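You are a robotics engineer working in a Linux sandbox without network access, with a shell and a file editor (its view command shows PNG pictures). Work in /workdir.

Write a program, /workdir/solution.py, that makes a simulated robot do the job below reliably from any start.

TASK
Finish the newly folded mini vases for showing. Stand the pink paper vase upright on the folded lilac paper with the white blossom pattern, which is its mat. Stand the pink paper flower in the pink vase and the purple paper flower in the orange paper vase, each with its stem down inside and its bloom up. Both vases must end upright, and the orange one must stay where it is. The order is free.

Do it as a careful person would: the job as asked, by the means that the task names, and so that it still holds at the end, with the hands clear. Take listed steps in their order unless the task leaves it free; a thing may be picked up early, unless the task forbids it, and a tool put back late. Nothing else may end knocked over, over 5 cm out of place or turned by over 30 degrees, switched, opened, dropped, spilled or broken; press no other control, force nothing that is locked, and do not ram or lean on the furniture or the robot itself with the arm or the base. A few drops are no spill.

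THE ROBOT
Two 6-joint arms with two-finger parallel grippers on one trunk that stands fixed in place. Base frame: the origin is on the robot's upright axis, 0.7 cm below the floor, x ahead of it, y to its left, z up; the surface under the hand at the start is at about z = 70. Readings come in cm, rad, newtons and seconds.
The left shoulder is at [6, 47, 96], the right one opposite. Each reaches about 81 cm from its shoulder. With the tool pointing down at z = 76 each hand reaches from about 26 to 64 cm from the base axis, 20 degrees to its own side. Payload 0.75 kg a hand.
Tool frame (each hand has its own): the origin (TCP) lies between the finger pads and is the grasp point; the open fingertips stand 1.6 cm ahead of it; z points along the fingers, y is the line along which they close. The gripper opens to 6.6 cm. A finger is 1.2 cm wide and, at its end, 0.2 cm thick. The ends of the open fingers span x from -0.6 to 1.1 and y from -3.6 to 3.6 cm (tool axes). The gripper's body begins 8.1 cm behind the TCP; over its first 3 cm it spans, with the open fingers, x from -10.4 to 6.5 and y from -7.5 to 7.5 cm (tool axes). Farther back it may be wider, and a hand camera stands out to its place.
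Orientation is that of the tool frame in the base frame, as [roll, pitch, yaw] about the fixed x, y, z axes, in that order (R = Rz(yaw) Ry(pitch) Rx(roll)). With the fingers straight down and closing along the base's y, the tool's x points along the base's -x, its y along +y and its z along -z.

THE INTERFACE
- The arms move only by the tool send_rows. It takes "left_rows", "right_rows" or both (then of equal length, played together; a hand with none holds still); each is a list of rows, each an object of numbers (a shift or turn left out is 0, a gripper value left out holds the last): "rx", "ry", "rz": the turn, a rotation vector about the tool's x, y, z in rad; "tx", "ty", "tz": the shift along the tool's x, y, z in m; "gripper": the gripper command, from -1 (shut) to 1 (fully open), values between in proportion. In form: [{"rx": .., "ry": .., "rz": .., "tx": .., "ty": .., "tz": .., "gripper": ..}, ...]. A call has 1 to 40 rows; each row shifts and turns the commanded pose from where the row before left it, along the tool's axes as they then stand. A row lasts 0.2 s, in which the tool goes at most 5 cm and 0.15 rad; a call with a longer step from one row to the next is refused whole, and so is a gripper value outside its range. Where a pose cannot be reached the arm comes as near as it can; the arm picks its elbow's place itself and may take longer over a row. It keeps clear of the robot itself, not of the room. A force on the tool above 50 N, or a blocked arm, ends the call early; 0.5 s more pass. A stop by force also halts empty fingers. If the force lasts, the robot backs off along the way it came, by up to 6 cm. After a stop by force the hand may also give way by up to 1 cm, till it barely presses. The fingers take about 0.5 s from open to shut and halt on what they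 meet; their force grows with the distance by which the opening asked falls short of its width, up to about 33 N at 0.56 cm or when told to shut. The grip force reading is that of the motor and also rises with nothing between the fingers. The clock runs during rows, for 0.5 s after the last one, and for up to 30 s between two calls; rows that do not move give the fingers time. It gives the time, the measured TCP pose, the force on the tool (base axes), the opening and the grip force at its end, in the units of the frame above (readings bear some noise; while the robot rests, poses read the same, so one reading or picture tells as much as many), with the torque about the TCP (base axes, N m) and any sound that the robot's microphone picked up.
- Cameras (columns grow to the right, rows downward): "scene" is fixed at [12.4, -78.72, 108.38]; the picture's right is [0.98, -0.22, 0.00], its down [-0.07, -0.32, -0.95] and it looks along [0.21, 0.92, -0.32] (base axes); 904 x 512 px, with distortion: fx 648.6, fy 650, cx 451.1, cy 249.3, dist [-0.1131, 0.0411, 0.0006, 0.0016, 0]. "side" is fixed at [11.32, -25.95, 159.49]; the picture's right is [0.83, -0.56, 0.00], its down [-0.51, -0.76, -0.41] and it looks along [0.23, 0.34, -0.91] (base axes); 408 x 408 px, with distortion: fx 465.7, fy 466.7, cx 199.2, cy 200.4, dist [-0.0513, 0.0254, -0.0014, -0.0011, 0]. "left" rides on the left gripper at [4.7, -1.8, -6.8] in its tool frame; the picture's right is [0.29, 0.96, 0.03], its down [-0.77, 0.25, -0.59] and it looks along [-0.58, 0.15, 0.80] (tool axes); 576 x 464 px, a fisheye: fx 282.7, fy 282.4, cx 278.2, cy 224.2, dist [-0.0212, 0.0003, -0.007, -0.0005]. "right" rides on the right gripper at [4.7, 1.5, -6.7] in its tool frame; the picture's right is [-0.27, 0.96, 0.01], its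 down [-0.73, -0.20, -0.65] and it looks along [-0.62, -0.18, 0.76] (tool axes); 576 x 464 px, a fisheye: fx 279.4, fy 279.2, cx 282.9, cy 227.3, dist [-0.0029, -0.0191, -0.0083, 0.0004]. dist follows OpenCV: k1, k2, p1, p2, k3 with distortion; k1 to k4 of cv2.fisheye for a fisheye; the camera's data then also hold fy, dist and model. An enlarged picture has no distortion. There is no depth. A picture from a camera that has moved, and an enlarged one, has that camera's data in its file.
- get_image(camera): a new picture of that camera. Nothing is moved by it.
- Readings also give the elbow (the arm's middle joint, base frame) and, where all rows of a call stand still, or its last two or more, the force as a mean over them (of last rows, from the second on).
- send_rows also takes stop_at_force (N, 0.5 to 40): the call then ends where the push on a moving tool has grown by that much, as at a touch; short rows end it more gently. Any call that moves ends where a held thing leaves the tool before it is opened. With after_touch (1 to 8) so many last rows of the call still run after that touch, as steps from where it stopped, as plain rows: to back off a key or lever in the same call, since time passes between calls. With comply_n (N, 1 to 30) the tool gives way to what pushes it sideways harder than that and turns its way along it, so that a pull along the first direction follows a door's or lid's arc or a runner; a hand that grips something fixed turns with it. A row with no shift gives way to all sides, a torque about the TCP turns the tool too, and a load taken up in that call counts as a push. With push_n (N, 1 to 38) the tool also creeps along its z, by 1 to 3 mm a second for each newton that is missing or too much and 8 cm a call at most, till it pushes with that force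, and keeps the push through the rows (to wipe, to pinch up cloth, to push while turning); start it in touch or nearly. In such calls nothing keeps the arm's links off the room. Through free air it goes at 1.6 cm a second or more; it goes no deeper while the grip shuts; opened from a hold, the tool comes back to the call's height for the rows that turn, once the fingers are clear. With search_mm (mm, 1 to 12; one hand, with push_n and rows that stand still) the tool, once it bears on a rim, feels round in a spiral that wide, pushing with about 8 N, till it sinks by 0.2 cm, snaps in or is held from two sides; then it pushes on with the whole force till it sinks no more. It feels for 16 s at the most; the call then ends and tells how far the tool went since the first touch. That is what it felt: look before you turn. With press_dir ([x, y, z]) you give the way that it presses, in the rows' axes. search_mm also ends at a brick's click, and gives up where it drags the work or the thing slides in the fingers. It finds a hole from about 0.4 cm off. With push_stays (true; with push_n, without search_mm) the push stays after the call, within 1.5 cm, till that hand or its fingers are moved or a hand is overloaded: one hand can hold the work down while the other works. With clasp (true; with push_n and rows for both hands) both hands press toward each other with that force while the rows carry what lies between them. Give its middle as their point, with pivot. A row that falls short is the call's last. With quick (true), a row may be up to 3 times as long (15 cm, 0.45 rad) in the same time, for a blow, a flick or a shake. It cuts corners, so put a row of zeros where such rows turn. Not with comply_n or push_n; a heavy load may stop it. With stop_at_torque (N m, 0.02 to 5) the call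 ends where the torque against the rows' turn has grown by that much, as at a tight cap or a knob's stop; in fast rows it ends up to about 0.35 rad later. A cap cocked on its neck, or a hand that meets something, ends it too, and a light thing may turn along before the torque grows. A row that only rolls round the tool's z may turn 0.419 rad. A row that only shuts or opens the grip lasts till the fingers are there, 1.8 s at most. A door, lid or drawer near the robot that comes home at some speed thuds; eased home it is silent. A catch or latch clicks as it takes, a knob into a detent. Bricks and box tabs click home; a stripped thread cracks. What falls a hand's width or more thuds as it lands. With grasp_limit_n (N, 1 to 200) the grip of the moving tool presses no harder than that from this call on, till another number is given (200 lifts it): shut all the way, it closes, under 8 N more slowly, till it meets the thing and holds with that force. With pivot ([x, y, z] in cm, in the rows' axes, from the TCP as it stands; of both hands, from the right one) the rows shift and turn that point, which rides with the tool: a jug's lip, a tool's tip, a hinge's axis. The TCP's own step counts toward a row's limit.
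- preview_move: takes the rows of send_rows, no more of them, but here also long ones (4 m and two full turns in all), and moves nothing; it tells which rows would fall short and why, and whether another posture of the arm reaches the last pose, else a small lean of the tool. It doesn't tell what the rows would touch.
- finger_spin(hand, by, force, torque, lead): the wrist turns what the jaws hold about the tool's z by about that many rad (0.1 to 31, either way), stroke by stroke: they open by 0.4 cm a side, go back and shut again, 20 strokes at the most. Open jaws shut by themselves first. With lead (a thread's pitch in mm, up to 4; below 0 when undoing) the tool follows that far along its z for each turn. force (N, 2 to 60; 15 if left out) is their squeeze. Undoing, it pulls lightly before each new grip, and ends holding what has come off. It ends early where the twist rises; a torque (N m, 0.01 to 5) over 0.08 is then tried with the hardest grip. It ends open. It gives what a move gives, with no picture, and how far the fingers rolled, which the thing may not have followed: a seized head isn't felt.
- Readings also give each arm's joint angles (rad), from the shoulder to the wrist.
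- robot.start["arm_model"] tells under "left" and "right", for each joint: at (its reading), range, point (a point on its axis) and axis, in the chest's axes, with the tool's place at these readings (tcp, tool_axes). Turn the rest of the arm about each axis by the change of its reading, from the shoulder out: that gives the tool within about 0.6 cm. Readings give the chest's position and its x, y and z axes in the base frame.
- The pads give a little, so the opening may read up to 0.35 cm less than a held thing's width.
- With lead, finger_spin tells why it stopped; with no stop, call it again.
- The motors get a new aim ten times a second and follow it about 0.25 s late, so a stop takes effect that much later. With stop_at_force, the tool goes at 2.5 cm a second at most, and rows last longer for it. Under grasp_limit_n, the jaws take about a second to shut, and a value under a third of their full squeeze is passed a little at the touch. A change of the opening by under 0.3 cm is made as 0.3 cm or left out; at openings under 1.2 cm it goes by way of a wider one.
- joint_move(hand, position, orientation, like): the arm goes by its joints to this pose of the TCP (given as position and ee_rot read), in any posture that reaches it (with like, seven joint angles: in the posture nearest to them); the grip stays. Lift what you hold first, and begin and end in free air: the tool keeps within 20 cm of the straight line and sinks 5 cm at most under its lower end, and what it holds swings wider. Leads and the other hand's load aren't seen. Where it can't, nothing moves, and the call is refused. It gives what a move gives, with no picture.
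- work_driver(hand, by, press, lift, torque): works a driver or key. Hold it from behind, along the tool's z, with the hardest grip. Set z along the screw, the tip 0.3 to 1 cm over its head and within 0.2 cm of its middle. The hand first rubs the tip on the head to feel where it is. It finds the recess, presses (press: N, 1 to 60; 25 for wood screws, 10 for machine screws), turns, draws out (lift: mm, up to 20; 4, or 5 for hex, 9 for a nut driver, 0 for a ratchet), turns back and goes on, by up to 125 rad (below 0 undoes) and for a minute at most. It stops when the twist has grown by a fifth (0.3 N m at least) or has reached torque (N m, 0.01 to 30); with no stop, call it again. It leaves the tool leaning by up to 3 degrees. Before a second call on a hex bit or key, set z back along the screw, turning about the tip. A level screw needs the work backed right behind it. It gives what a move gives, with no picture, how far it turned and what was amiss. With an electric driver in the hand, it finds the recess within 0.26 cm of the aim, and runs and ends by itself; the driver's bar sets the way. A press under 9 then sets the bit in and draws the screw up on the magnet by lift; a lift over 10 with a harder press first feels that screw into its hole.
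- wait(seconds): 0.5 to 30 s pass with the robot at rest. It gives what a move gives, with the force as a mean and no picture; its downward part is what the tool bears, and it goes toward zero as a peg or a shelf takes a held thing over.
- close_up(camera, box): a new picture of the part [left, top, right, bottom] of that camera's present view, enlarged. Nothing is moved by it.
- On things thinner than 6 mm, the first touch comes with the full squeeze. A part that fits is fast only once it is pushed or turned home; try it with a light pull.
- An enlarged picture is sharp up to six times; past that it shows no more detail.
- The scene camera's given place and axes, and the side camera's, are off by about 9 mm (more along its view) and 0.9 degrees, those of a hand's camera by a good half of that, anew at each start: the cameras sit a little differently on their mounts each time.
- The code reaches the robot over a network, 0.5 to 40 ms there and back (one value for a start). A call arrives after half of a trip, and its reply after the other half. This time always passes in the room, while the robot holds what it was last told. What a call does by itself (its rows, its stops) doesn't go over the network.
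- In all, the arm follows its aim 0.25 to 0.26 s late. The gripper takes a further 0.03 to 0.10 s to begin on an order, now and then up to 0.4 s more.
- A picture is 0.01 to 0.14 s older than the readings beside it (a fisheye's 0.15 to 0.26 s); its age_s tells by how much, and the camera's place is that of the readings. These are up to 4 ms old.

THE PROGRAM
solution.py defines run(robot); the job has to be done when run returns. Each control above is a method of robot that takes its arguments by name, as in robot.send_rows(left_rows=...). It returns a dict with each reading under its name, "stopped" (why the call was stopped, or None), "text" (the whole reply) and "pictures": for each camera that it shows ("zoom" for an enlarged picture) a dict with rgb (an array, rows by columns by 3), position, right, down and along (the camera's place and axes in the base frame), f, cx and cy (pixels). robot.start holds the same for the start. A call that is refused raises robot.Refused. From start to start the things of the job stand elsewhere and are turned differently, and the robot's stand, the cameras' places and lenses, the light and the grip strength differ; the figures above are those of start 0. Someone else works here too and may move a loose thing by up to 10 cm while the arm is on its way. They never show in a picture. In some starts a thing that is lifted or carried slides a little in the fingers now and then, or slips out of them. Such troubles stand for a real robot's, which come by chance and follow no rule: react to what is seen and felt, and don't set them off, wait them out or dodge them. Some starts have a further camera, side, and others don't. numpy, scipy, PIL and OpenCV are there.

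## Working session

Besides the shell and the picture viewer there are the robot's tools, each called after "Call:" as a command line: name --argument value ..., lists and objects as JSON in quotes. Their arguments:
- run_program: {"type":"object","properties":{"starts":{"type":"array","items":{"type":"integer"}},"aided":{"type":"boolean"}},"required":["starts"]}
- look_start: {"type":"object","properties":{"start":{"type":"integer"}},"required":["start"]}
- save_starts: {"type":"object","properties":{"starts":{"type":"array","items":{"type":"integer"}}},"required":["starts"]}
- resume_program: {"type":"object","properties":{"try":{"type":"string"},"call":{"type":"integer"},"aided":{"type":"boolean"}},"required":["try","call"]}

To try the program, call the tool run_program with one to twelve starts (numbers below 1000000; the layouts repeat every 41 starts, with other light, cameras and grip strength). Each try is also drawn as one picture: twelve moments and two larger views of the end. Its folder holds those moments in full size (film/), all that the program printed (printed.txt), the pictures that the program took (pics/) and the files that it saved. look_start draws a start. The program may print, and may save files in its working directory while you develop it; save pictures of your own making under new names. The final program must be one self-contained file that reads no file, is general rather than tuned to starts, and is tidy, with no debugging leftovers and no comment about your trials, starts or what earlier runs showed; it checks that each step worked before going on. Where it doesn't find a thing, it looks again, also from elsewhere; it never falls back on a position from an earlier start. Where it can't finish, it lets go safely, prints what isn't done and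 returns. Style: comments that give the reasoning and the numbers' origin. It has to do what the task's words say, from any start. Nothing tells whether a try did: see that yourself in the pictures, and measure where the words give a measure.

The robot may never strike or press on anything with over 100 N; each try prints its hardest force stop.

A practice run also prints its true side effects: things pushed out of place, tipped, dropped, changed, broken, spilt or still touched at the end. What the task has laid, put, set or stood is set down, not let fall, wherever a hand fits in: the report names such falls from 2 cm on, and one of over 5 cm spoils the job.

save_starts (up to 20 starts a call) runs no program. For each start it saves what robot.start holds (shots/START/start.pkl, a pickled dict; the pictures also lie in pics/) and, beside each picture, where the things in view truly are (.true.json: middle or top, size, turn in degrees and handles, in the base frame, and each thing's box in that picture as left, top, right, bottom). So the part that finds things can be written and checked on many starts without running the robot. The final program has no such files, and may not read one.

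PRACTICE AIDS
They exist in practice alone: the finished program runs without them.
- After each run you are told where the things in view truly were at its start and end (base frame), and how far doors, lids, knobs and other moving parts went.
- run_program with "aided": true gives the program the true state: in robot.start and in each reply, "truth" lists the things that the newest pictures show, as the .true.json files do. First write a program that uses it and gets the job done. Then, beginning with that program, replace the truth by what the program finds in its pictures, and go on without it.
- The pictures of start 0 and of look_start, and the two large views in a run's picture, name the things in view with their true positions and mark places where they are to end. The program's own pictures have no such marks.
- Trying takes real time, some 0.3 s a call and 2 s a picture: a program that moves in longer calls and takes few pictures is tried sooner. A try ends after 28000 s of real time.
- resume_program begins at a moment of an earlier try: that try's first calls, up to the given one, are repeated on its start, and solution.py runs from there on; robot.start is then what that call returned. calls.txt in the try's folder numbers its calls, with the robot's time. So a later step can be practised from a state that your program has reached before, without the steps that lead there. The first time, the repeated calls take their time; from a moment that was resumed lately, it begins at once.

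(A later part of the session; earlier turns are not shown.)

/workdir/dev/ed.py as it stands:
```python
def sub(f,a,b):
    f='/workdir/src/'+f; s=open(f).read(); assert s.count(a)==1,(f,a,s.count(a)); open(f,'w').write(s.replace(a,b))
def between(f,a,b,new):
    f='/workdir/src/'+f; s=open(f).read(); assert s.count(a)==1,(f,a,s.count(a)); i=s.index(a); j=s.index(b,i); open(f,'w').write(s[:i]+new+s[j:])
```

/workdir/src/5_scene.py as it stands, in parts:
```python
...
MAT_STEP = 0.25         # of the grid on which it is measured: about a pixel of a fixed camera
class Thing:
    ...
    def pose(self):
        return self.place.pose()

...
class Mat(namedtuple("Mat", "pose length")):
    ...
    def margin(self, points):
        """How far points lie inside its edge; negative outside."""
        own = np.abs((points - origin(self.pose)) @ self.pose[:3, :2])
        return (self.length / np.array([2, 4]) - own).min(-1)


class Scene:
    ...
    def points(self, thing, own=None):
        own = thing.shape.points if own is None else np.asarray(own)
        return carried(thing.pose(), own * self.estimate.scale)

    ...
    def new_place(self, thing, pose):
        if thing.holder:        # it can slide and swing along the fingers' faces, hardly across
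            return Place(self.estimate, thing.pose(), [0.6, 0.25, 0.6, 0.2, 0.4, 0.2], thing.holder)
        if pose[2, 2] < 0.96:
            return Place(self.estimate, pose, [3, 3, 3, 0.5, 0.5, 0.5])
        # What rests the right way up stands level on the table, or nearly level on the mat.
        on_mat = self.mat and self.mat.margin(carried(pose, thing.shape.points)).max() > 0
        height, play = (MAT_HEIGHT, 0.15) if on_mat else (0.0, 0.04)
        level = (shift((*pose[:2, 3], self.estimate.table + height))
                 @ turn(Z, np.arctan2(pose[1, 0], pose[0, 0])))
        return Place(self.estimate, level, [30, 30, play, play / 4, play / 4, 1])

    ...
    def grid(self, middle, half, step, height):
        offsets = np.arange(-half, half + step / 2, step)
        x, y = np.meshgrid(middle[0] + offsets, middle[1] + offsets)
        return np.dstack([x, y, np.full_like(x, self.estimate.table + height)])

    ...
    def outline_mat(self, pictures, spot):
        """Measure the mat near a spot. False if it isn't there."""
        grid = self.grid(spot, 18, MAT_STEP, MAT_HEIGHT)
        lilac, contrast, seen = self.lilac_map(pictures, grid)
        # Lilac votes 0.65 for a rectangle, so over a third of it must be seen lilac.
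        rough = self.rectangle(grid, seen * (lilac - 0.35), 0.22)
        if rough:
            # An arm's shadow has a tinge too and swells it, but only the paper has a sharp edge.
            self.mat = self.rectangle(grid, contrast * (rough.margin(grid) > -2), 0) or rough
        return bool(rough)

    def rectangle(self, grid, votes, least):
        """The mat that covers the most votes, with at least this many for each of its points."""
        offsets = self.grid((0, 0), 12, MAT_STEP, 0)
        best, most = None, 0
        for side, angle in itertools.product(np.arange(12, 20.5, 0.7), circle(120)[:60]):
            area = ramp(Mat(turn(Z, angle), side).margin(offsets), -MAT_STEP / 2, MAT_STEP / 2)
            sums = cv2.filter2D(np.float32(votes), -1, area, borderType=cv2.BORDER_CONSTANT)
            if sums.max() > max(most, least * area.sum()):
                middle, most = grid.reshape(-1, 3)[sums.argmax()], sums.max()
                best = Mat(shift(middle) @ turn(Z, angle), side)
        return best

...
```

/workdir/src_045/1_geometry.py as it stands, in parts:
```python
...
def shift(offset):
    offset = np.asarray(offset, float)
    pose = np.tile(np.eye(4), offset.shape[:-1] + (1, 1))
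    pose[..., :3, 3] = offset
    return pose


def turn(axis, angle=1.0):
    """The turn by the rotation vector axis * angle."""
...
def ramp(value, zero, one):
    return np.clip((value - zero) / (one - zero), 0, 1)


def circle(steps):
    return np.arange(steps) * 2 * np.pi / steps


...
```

```bash
cd /workdir && PYTHONPATH=dev python - <<'EOF'
from ed import *
between('5_scene.py','        # Lilac votes 0.65','            area = ramp(Mat','''        # Lilac votes 0.65 for a rectangle, so over a third of it must be seen lilac.
        rough = self.rectangle(grid, seen * (lilac - 0.35), circle(60)[:30], 0.22)
        if rough:
            # An arm's shadow has a tinge too and swells it, but only the paper has a sharp edge.
            angles = heading(rough.pose) + np.radians(np.arange(-18, 19, 3))
            self.mat = self.rectangle(grid, contrast * (rough.margin(grid) > -2), angles) or rough
        return bool(rough)

    def rectangle(self, grid, votes, angles, least=0.0):
        """The mat that covers the most votes, with at least this many for each of its points."""
        offsets = self.grid((0, 0), 12, MAT_STEP, 0)
        best, most = None, 0
        for side, angle in itertools.product(np.arange(12, 20.5, 0.7), angles):
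''')
sub('5_scene.py','''        level = (shift((*pose[:2, 3], self.estimate.table + height))
                 @ turn(Z, np.arctan2(pose[1, 0], pose[0, 0])))
''','''        level = shift((*pose[:2, 3], self.estimate.table + height)) @ turn(Z, heading(pose))
''')
EOF
cat src/1_geometry.py; sed -n 70,160p src/3_estimate.py; cat src/4_arm.py; awk 'length>100{print FILENAME":"FNR": "length}' src/*.py | tr '\n' ' '
```

```text
"""Stand the pink paper vase on its mat, and a paper flower in each of the two vases.

A vase's mouth leaves a flower some 3 mm of room, while the hands are read up to 2 cm wrong. So
the program fits outline models of the things to enlarged pictures, and solves from all of these
sightings together for the things' places and for the errors of the cameras and the arms. A flower
is taken with the hand leaning over its bloom: once the stem hangs down, the hand still points a
little downward and stays off the table. What no arm can bring to its goal in one grip is first
set down somewhere handier.

Lengths are in cm and angles in rad. Poses are 4 x 4 matrices; most helpers also take stacks.
"""
import contextlib
import itertools
from collections import namedtuple

import cv2
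import numpy as np
from scipy.spatial import ConvexHull, cKDTree
from scipy.spatial.transform import Rotation

X, Y, Z = np.eye(3)


class Setback(Exception):
    """A step did not work. The job goes on with a fresh look at the table."""


# ---------------------------------------------------------------------------------------------
# Poses
# ---------------------------------------------------------------------------------------------

def shift(offset):
    offset = np.asarray(offset, float)
    pose = np.tile(np.eye(4), offset.shape[:-1] + (1, 1))
    pose[..., :3, 3] = offset
    return pose


def turn(axis, angle=1.0):
    """The turn by the rotation vector axis * angle."""
    vector = np.asarray(axis, float) * np.asarray(angle, float)[..., None]
    pose = shift(np.zeros_like(vector))
    matrix = Rotation.from_rotvec(vector.reshape(-1, 3)).as_matrix()
    pose[..., :3, :3] = matrix.reshape(vector.shape + (3,))
    return pose


def origin(pose):
    return pose[..., :3, 3]


def inverse(pose):
    return np.linalg.inv(pose)


def carried(pose, points):
    """Points of a pose's own frame, in the frame that the pose is given in."""
    return np.atleast_2d(points) @ pose[..., :3, :3].swapaxes(-1, -2) + origin(pose)[..., None, :]


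def nudged(pose, change):
    """The pose shifted by change[:3] and turned about its own origin by change[3:]."""
    at = origin(pose)
    return shift(at + change[..., :3]) @ turn(change[..., 3:]) @ shift(-at) @ pose


def difference(pose, base):
    """The change that nudges base into pose."""
    matrix = pose[..., :3, :3] @ base[..., :3, :3].swapaxes(-1, -2)
    vector = Rotation.from_matrix(matrix.reshape(-1, 3, 3)).as_rotvec().reshape(matrix.shape[:-1])
    return np.concatenate([origin(pose) - origin(base), vector], -1)


def length(vectors):
    return np.linalg.norm(vectors, axis=-1)


def apart(pose, other):
    """How far two poses differ, with the turn counted on a lever of 5 cm."""
    return length(difference(pose, other) * (1, 1, 1, 5, 5, 5))


def unit(vectors):
    return vectors / length(vectors)[..., None]


def ramp(value, zero, one):
    return np.clip((value - zero) / (one - zero), 0, 1)


def circle(steps):
    return np.arange(steps) * 2 * np.pi / steps


# ---------------------------------------------------------------------------------------------
# Shapes. The figures are the things' proportions, measured from their outlines, for a flower
# 10 cm long. Vases and flowers share one scale, which is found from the pictures.
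# ---------------------------------------------------------------------------------------------

VASE_HEIGHT = 5.33
VASE_RADIUS = 2.17          # to the belly and the flaps' tips, across the faces
STEM_END = -4.98            # a flower's x runs from the stem's end to the bloom, its y to the leaf
STEM_DEPTH = 0.93           # the stem is a strip that stands on its edge
BLOOM_DEPTH = 1.14
FINGERTIP = np.array([0.32, 0.0, 1.6])      # middle of the fingers' end edges, in the tool frame
TIP_WIDTH = 0.98
FULL_GAP = 6.6


class Shape:
    """Convex parts, each with the name of the mask that it shows in ("own": its own colour)."""

    def __init__(self, parts, shows=lambda points: np.ones(len(points), bool)):
        self.points = np.concatenate([points for points, _ in parts])
        ends = np.cumsum([len(points) for points, _ in parts])
        self.parts = [(np.arange(end - len(points), end), mask)
                      for end, (points, mask) in zip(ends, parts)]
        self.shows = shows      # tells real edges from those where the model is cut off
        self.middle = (self.points.min(0) + self.points.max(0)) / 2
        self.coloured = np.concatenate([points for points, mask in parts if mask != "green"])
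        self.coloured_middle = (self.coloured.min(0) + self.coloured.max(0)) / 2


def vase_shape():
    """A square foot, a belly, four flaps and the dark square of the mouth; z is its axis."""
    quarters = turn(Z, circle(4))
    body = [(1.65, 1.65, 0), (2.155, 0.1, 1.29), (2.155, -0.1, 1.29), (1.515, 1.23, 4.68),
            (1.515, -1.23, 4.68), (1.18, 1.18, VASE_HEIGHT)]
    flap = [(1.18, 1.18, VASE_HEIGHT), (1.18, -1.18, VASE_HEIGHT), (1.57, 1.45, 4.39),
            (1.57, -1.45, 4.39), (VASE_RADIUS, 0, 3.52)]
    return Shape([(carried(quarters, body).reshape(-1, 3), "own"),
                  (carried(quarters, (1.12, 1.12, VASE_HEIGHT)).reshape(-1, 3), "mouth")]
                 + [(points, "own") for points in carried(quarters, flap)])


def flower_parts():
    """A wavy stem, a leaf and seven petals, lying on z = 0."""
    stem = [[(x, y + side * half, z) for side in (-1, 1) for z in (low, high)]
            for x, y, half, low, high in (
                (STEM_END, 0.02, 0.10, 0.02, 0.93), (-4.0, -0.09, 0.13, 0.02, 0.93),
                (-3.2, -0.20, 0.15, 0.02, 0.92), (-2.2, -0.44, 0.17, 0.02, 0.92),
                (-1.2, -0.44, 0.19, 0.02, 0.92), (-0.2, -0.38, 0.20, 0.03, 0.93),
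                (0.6, -0.20, 0.22, 0.04, 0.93), (1.4, 0.0, 0.21, 0.09, 0.97),
                (3.13, 0.0, 0.19, 0.20, 1.05))]
    leaf = [(x, y + side, z + edge * half) for side in (-0.015, 0.015) for edge in (-1, 1)
            for x, y, z, half in ((-3.27, -0.10, 0.46, 0.45), (-1.98, 0.37, 0.54, 0.43),
                                  (-0.86, 0.79, 0.60, 0.39), (-0.06, 1.08, 0.65, 0.02))]
    petal = [(0, 0, BLOOM_DEPTH), (0, 0, 0), (1.94, 0, 0), (1.77, 0.37, 0.43), (1.77, -0.37, 0.43),
             (1.33, 0.61, 0.94), (1.33, -0.61, 0.94)]
    petals = carried(shift(3.09 * X) @ turn(Z, 0.831 * np.arange(-3, 4)), petal)
    return ([(np.array(a + b), "green") for a, b in zip(stem, stem[1:])]
            + [(np.array(leaf), "green")] + [(points, "own") for points in petals])


def finger_shape(gap):
    """The last 3 cm of both fingers, in the tool frame."""
    corners = [(-0.17, 0, 1.6), (0.81, 0, 1.6), (-0.17, 0.17, 1.6), (0.81, 0.17, 1.6),
               (-1.25, 0.29, -1.5), (1.72, 0.29, -1.5), (-1.25, 1.57, -1.5), (1.42, 1.57, -1.5)]
    return Shape([(np.array([(x, side * (gap / 2 + y), z) for x, y, z in corners]), "finger")
                  for side in (-1, 1)], shows=lambda points: points[:, 2] > -1.2)


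VASE = vase_shape()
FLOWER = Shape(flower_parts())
FLOWER_TOP = Shape([part for part in flower_parts() if part[0][:, 0].min() > -0.5],
                   shows=lambda points: points[:, 0] > 0.4)     # what stands out of a vase



    def __init__(self, estimate, guess, spreads, holder=None):
        self.estimate, self.holder = estimate, holder
        self.guess = inverse(holder.tool()) @ guess if holder else shift(-estimate.table * Z) @ guess
        self.own_index = estimate.unknowns(spreads)
        self.index = np.append(self.own_index, holder.index if holder else estimate.table_index)

    def pose(self, values=None, joints=None):
        values = self.estimate.values if values is None else values
        frame = (self.holder.tool(joints, values) if self.holder
                 else shift(values[..., self.estimate.table_index] * Z))
        return frame @ nudged(self.guess, values[..., self.own_index])


class Sighting:
    """What one fit tells: the pose of a place in a camera's frame, up to the things' scale."""

    def __init__(self, camera, place, fit, scale=None):
        self.camera, self.place, self.fit, self.scale = camera, place, fit, scale
        self.camera_joints = camera.arm and camera.arm.joints
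        self.holder_joints = place.holder and place.holder.joints
        self.scale_index = place.estimate.scale_index
        self.index = np.unique(np.concatenate([camera.index, place.index, self.scale_index]))
        self.error = None
        # However sharp the edges: the models are good to 0.5 % in size and half a degree, and an
        # arm's joint readings to about 0.6 mm and 0.15 degrees at the hand.
        distance, ray = length(origin(fit.pose)), unit(origin(fit.pose))
        across = 0.03
        if camera.arm is not place.holder:
            across = np.hypot(0.06, 0.0025 * distance if camera.arm else 0)
        floor = np.diag([across ** 2] * 3 + [0.01 ** 2] * 3)
        floor[:3, :3] += np.outer(ray, ray) * (0.005 * distance) ** 2
        covariance = np.linalg.inv(fit.information + 1e-4 * np.eye(6)) + floor
        self.weights = np.linalg.inv(np.linalg.cholesky((covariance + covariance.T) / 2))

    def miss(self, values):
        pose = (inverse(self.camera.pose(values, self.camera_joints))
                @ self.place.pose(values, self.holder_joints))
        if self.scale:
            pose[..., :3, 3] *= self.scale / values[..., self.scale_index]
        return difference(pose, self.fit.pose) @ self.weights.T


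class Camera:
    def __init__(self, robot, name, estimate, arm=None):
        self.robot, self.name, self.estimate, self.arm = robot, name, estimate, arm
        data = robot.start["pictures"][name]
        self.lens = Picture(data)
        given = shift(data["position"])
        axes = np.column_stack([data["right"], data["down"], data["along"]])
        given[:3, :3] = Rotation.from_matrix(axes).as_matrix()
        self.mount = inverse(arm.tool()) @ given if arm else given
        # The stated errors: 9 mm and 0.9 degrees, more along the view; half that on a hand.
        self.own_index = estimate.unknowns([0.5, 0.5, 1.2] + [0.009] * 3 if arm
                                           else [0.7, 0.7, 1.5] + [0.014] * 3)
        self.index = np.append(self.own_index, arm.index) if arm else self.own_index

    def pose(self, values=None, joints=None):
        values = self.estimate.values if values is None else values
        pose = self.mount @ nudged(np.eye(4), values[..., self.own_index])
        return self.arm.tool(joints, values) @ pose if self.arm else pose

    def pixels(self, points):
        """Where points of the base frame fall in the whole picture, and whether they are in it."""
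        points = carried(inverse(self.pose()), points)
        pixels = self.lens.project(points)
        # Beyond 58 degrees from its axis a fisheye's picture is black.
        return pixels, self.lens.holds(pixels) & (unit(points)[..., 2] > 0.53)

    def picture(self):
        return Picture(self.robot.get_image(camera=self.name)["pictures"][self.name])

    def close_up(self, points, margin):
        """An enlarged picture of these points and a margin round them; None if out of view."""
        if self.pixels(points)[1].mean() < 0.3:
            return None
        sideways = margin * self.pose()[:3, :2].T
        pixels, _ = self.pixels(np.concatenate([points + side for side in (*sideways, *-sideways)]))
        low, high = pixels.min(0).clip(0, self.lens.size), pixels.max(0).clip(0, self.lens.size)
        try:
            reply = self.robot.close_up(camera=self.name, box=[float(v) for v in (*low, *high)])
        except self.robot.Refused:
            return None
        return Picture(reply["pictures"]["zoom"])


# ---------------------------------------------------------------------------------------------
# The arms
# ---------------------------------------------------------------------------------------------

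JOINTS = [0, 1, 3, 4, 5, 6]     # the third of the seven readings is a joint that cannot move
BRISK, LADEN, GENTLE, SLOW = 3.0, 2.1, 1.0, 0.35    # cm a row at the most; a row lasts 0.2 s
LEAST_STEP = 0.3        # the gripper makes no smaller changes
LOOSE = 0.6             # opening by this much sets a held thing free
TOUCHING, HOLDING = 0.35, 0.9       # N; empty fingers read up to 0.3, a thing weighs some 0.02


class Arm:
    """Waist, shoulder, elbow, and a roll-pitch-roll wrist whose axes meet in one point."""

    def __init__(self, robot, name, estimate):
        self.robot, self.name, self.estimate = robot, name, estimate
        model = robot.start["arm_model"][name]
        shoulder, elbow, wrist = np.array(model["point"])[[1, 3, 5]]
        self.shoulder = shoulder + robot.start["chest position"]
        self.upper, self.fore, self.hand = length(np.diff([shoulder, elbow, wrist, model["tcp"]], axis=0))
        # The upper arm is cranked: at a reading of zero the elbow stands this far forward.
        self.crank = np.arccos((elbow - shoulder)[2] / self.upper) * np.sign(
            np.cross(Z, elbow - shoulder) @ model["axis"][1]) - model["at"][1]
        self.mirror = np.sign(model["axis"][0][2])      # waist and rolls count the other way on one arm
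        self.limits = np.array(model["range"])[JOINTS].T
        # The true hand is off by an error in each joint's zero, most at the wrist, and by a shift.
        self.index = estimate.unknowns([0.025, 0.012, 0.012, 0.06, 0.05, 0.05, 0.6, 0.6, 0.4])
        self.read(robot.start)
        self.aim, self.lead = self.joints, np.zeros(6)      # the aim lies ahead of the goal by the lead
        self.other = None
        # Friction stops a joint short of its aim, by this much when it moves down (first row) or
        # up its scale. The shoulder bears the arm's weight. These are refined as the arm moves.
        self.lag = np.array([[-2, -26, -3, -3, -3, -4], [2, 8, 8, 3, 3, 4]]) / 1000

    def read(self, reply):
        self.joints = np.array(reply[self.name + "_joint angles"])[JOINTS]
        self.gap = reply[self.name + "_finger_gap"]
        self.squeeze = reply[self.name + "_grip_force"]

    def links(self, joints):
        """Elbow and tool pose of the faultless arm."""
        waist, lift, bend, roll, pitch, spin = np.moveaxis(joints, -1, 0)
        root = shift(self.shoulder) @ turn(Z, self.mirror * waist)
        elbow = root @ turn(Y, lift + self.crank) @ shift(self.upper * Z)
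        wrist = elbow @ turn(Y, bend - self.crank) @ shift(self.fore * Z)
        return elbow, (wrist @ turn(Z, self.mirror * roll) @ turn(Y, pitch)
                       @ turn(Z, self.mirror * spin) @ shift(self.hand * Z))

    def tool(self, joints=None, values=None):
        """Where the tool truly is at these joint readings."""
        errors = (self.estimate.values if values is None else values)[..., self.index]
        joints = self.joints if joints is None else joints
        return shift(errors[..., 6:]) @ self.links(joints + errors[..., :6])[1]

    def wrist_joints(self, wrist):
        """Readings of waist, shoulder and elbow that bring the wrist there, or nearest to it."""
        errors = self.estimate.values[self.index]
        x, y, z = np.moveaxis(wrist - errors[6:] - self.shoulder, -1, 0)
        cosine = (x * x + y * y + z * z - self.upper ** 2 - self.fore ** 2) / (2 * self.upper * self.fore)
        bend = np.arccos(np.clip(cosine, -1, 1))
        lift = (np.arctan2(np.hypot(x, y), z)
                - np.arctan2(self.fore * np.sin(bend), self.upper + self.fore * np.cos(bend)))
        return np.stack([self.mirror * np.arctan2(y, x), lift - self.crank, bend + self.crank], -1) - errors[:3]

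    def solve(self, pose):
        """Joint readings for a true tool pose. The wrist always bends the same way, so that no
        path has to pass through the straight wrist, where both rolls would have to flip."""
        errors = self.estimate.values[self.index]
        first = self.wrist_joints(origin(pose) - self.hand * pose[..., :3, 2])
        waist, lift, bend = np.moveaxis(first + errors[:3], -1, 0)
        rest = turn(Y, -lift - bend) @ turn(Z, -self.mirror * waist) @ pose
        last = np.stack([self.mirror * np.arctan2(rest[..., 1, 2], rest[..., 0, 2]),
                         np.arccos(np.clip(rest[..., 2, 2], -1, 1)),
                         self.mirror * np.arctan2(rest[..., 2, 1], -rest[..., 2, 0])], -1)
        return np.concatenate([first, last - errors[3:6]], -1)

    def leeway(self, joints):
        """The least angle left to a joint's end, the stretched elbow or the straight wrist."""
        low, high = self.limits.copy()
        low[2], low[4] = self.crank + 0.15, 0.15
        return np.minimum(joints - low, high - joints).min(-1)

    def balls(self, joints, gap):
        """Centres and radii of balls that fill the fingers, the gripper and the arm."""
        side = gap / 2
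        pairs = [(0.3, side + 0.2, 1.0, 0.6), (0.3, side + 0.6, -0.5, 1.1),         # fingertips
                 (-0.6, side + 1.1, -2.5, 1.1), (1.1, side + 1.1, -2.5, 1.1),
                 (-1.2, side + 1.6, -5.2, 1.5), (1.7, side + 1.6, -5.2, 1.5),
                 (0.3, 6.0, -9.0, 2.2), (-1.5, 2.3, -9.3, 2.2), (1.3, 2.3, -9.3, 2.2),     # rail
                 (5.5, 1.4, -8.1, 1.8),                                             # hand camera
                 (-9.7, 1.0, -11.5, 1.9), (-7.2, 1.0, -12.4, 1.9)]                  # bracket
        own = np.array([(x, sign * y, z, radius) for x, y, z, radius in pairs for sign in (-1, 1)]
                       + [(-4, 0, -12.5, 2.3), (-0.7, 0, -12.5, 2.8), (0, 0, -16, 3.4),
                          (0, 0, -self.hand, 3.8)])
        hand = carried(self.tool(joints), own[:, :3])
        elbow = origin(self.links(joints)[0])[..., None, :]
        shares = np.linspace(0, 1, 6)[1:-1, None]
        arm = [elbow + (hand[..., -1:, :] - elbow) * shares, elbow,
               elbow + (self.shoulder - elbow) * shares]
        return np.concatenate([hand] + arm, -2), np.append(own[:, 3], [4.5] * 9)

    def send(self, rows):
        for first in range(0, len(rows), 40):
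            reply = self.robot.send_rows(**{self.name + "_rows": rows[first:first + 40]})
            for arm in (self, self.other):
                arm.read(reply)
                if reply["stopped"]:        # a stop resets the aims, which the rows count from
                    arm.aim, arm.lead = arm.joints, np.zeros(6)
            if reply["stopped"]:
                raise Setback(f"the {self.name} arm stopped: {reply['stopped']}")
        # So does a pose that the robot cannot take. Friction leaves a miss of 1.5 cm at the most.
        miss = apart(self.tool(self.aim - self.lead), self.tool())
        if "out of reach" in reply["text"] or miss > 3:
            self.aim = self.joints + self.lead
            raise Setback(f"the {self.name} arm did not get where it was sent")

    def follow(self, path, pace):
        """Go along a path of joint readings, easing in and out, and aiming ahead of the friction."""
        path = np.vstack([self.joints, path])
        poses = self.links(path)[1]
        steps = difference(poses[1:], poses[:-1])
        # Turning the hand or a joint counts as if it swung a lever of 28 or 22 cm.
        way = np.append(0, np.cumsum(1e-6 + np.max([length(steps[:, :3]), 28 * length(steps[:, 3:]),
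                                                    22 * np.abs(np.diff(path, axis=0)).max(1)], 0)))
        count = int(way[-1] / pace) + 4
        speed = np.minimum(np.minimum(np.arange(count) + 1, count - np.arange(count)), 4)
        marks = np.cumsum(speed) / speed.sum() * way[-1]
        stations = np.column_stack([np.interp(marks, way, column) for column in path.T])
        sense, rows = np.zeros(6, int), []
        for previous, station in zip([self.joints, *stations], stations):
            moving = station != previous
            sense[moving] = np.sign(station - previous)[moving]
            self.lead = np.where(moving, self.lag[(sense + 1) // 2, range(6)], self.aim - previous)
            rows += self.rows_to(station + self.lead)
        self.send(rows + [{"tx": 0.0}])     # without a still row, the rest of the way comes in the next call
        short = path[-1] - self.joints
        # Part of a miss is chance, and part is the arm's weight, which acts whichever way it goes.
        self.lag += (0.35 * np.abs(sense) + np.outer([-0.15, 0.15], sense)) * short.clip(-0.01, 0.01)

    def rows_to(self, aim):
        """The row that takes the aim there; two or more where one would be too long."""
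        step = inverse(self.links(self.aim)[1]) @ self.links(aim)[1]
        change = difference(step, np.eye(4))
        if length(change[:3]) > 4.8 or length(change[3:]) > 0.145:
            return self.rows_to((self.aim + aim) / 2) + self.rows_to(aim)
        self.aim = aim
        return [dict(zip(("tx", "ty", "tz", "rx", "ry", "rz"),
                         map(float, (*change[:3] / 100, *change[3:]))))]

    def line(self, goal):
        """Joint readings along the straight way to a pose; None if it leaves the arm's range."""
        start = self.tool()
        shares = np.linspace(0, 1, 13)[1:, None]
        path = self.solve(nudged(start, difference(goal, start) * shares))
        jump = np.abs(np.diff([self.joints, *path], axis=0)).max()
        return path if self.leeway(path).min() > 0 and jump < 0.4 else None

    def glide(self, goal, pace=GENTLE):
        path = self.line(goal)
        if path is None:
            raise Setback(f"the {self.name} arm cannot go on from here")
        self.follow(path, pace)

    def settle(self, goal):
        """Glide to a pose, and correct till the fingertips are within 1.2 mm of their goal."""
        lag = self.lag.copy()
        self.glide(goal, SLOW)
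        joints = self.solve(goal)
        for _ in range(5):
            if length(carried(goal, FINGERTIP) - carried(self.tool(), FINGERTIP))[0] < 0.12:
                return
            # The readings step by 1.5 mrad; a joint that near is better left at rest.
            self.follow(np.where(np.abs(joints - self.joints) > 0.0015, joints, self.joints), SLOW)
        self.lag = lag      # something may be in the way, which must not be learnt as friction

    def set_fingers(self, gap):
        # A light thing that rocks between the fingers is taken for lost, which only ends the call.
        with contextlib.suppress(Setback):
            self.send([{"gripper": float(min(2 * gap / FULL_GAP - 1, 1))}])
        if abs(self.gap - gap) > LEAST_STEP / 2:        # now and then the gripper begins 0.4 s late
            self.read(self.robot.wait(seconds=0.5))

    def open_to(self, gap):
        """Set the opening; a small first step lets go without a flick."""
        for step in (min(self.gap + LOOSE, gap), gap, gap):
            if abs(step - self.gap) > LEAST_STEP:
                self.set_fingers(step)

    def pinch(self, narrowest, widest):
        """Close till a light squeeze is felt. False if there is nothing of such a width.

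        The paper dents under a few newtons, less than the robot's own force limit lets pass at
        the touch. So the gap is set by position: down to the widest that the thing can be, then
        1 mm tighter each time, coming from a wider gap to make so small a change.
        """
        for gap in np.arange(widest, narrowest, -0.1):
            steps = max(int((self.gap - gap) / LEAST_STEP) - 1, 2)
            self.set_fingers(gap + steps * LEAST_STEP)
            for _ in range(steps):
                # Fingers that halt wider than asked go on to their full squeeze. A step that is
                # asked short, and rounded up by the gripper, keeps them from that.
                if self.gap > gap + LEAST_STEP / 2:
                    self.set_fingers(self.gap - 0.75 * LEAST_STEP)
                if self.squeeze > HOLDING:
                    return True
        return False


src/2_vision.py:136: 101 src/3_estimate.py:73: 101 src/4_arm.py:20: 106 src/4_arm.py:24: 104 src/4_arm.py:29: 104 src/4_arm.py:59: 106 src/4_arm.py:63: 112 src/4_arm.py:118: 101 src/4_arm.py:135: 109 src/4_arm.py:138: 101 src/5_scene.py:34: 101 src/5_scene.py:307: 101 src/6_plan.py:41: 101 src/6_plan.py:63: 107 src/6_plan.py:96: 102 src/6_plan.py:97: 104 src/6_plan.py:102: 109 src/6_plan.py:117: 106 src/6_plan.py:145: 103 src/6_plan.py:192: 104 src/6_plan.py:247: 107 src/6_plan.py:248: 102 src/6_plan.py:261: 101 src/6_plan.py:263: 104 src/6_plan.py:264: 108 src/6_plan.py:269: 103 src/6_plan.py:273: 101 src/7_job.py:57: 107 src/7_job.py:64: 104 src/7_job.py:101: 101 src/7_job.py:167: 102 src/7_job.py:191: 104 
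```

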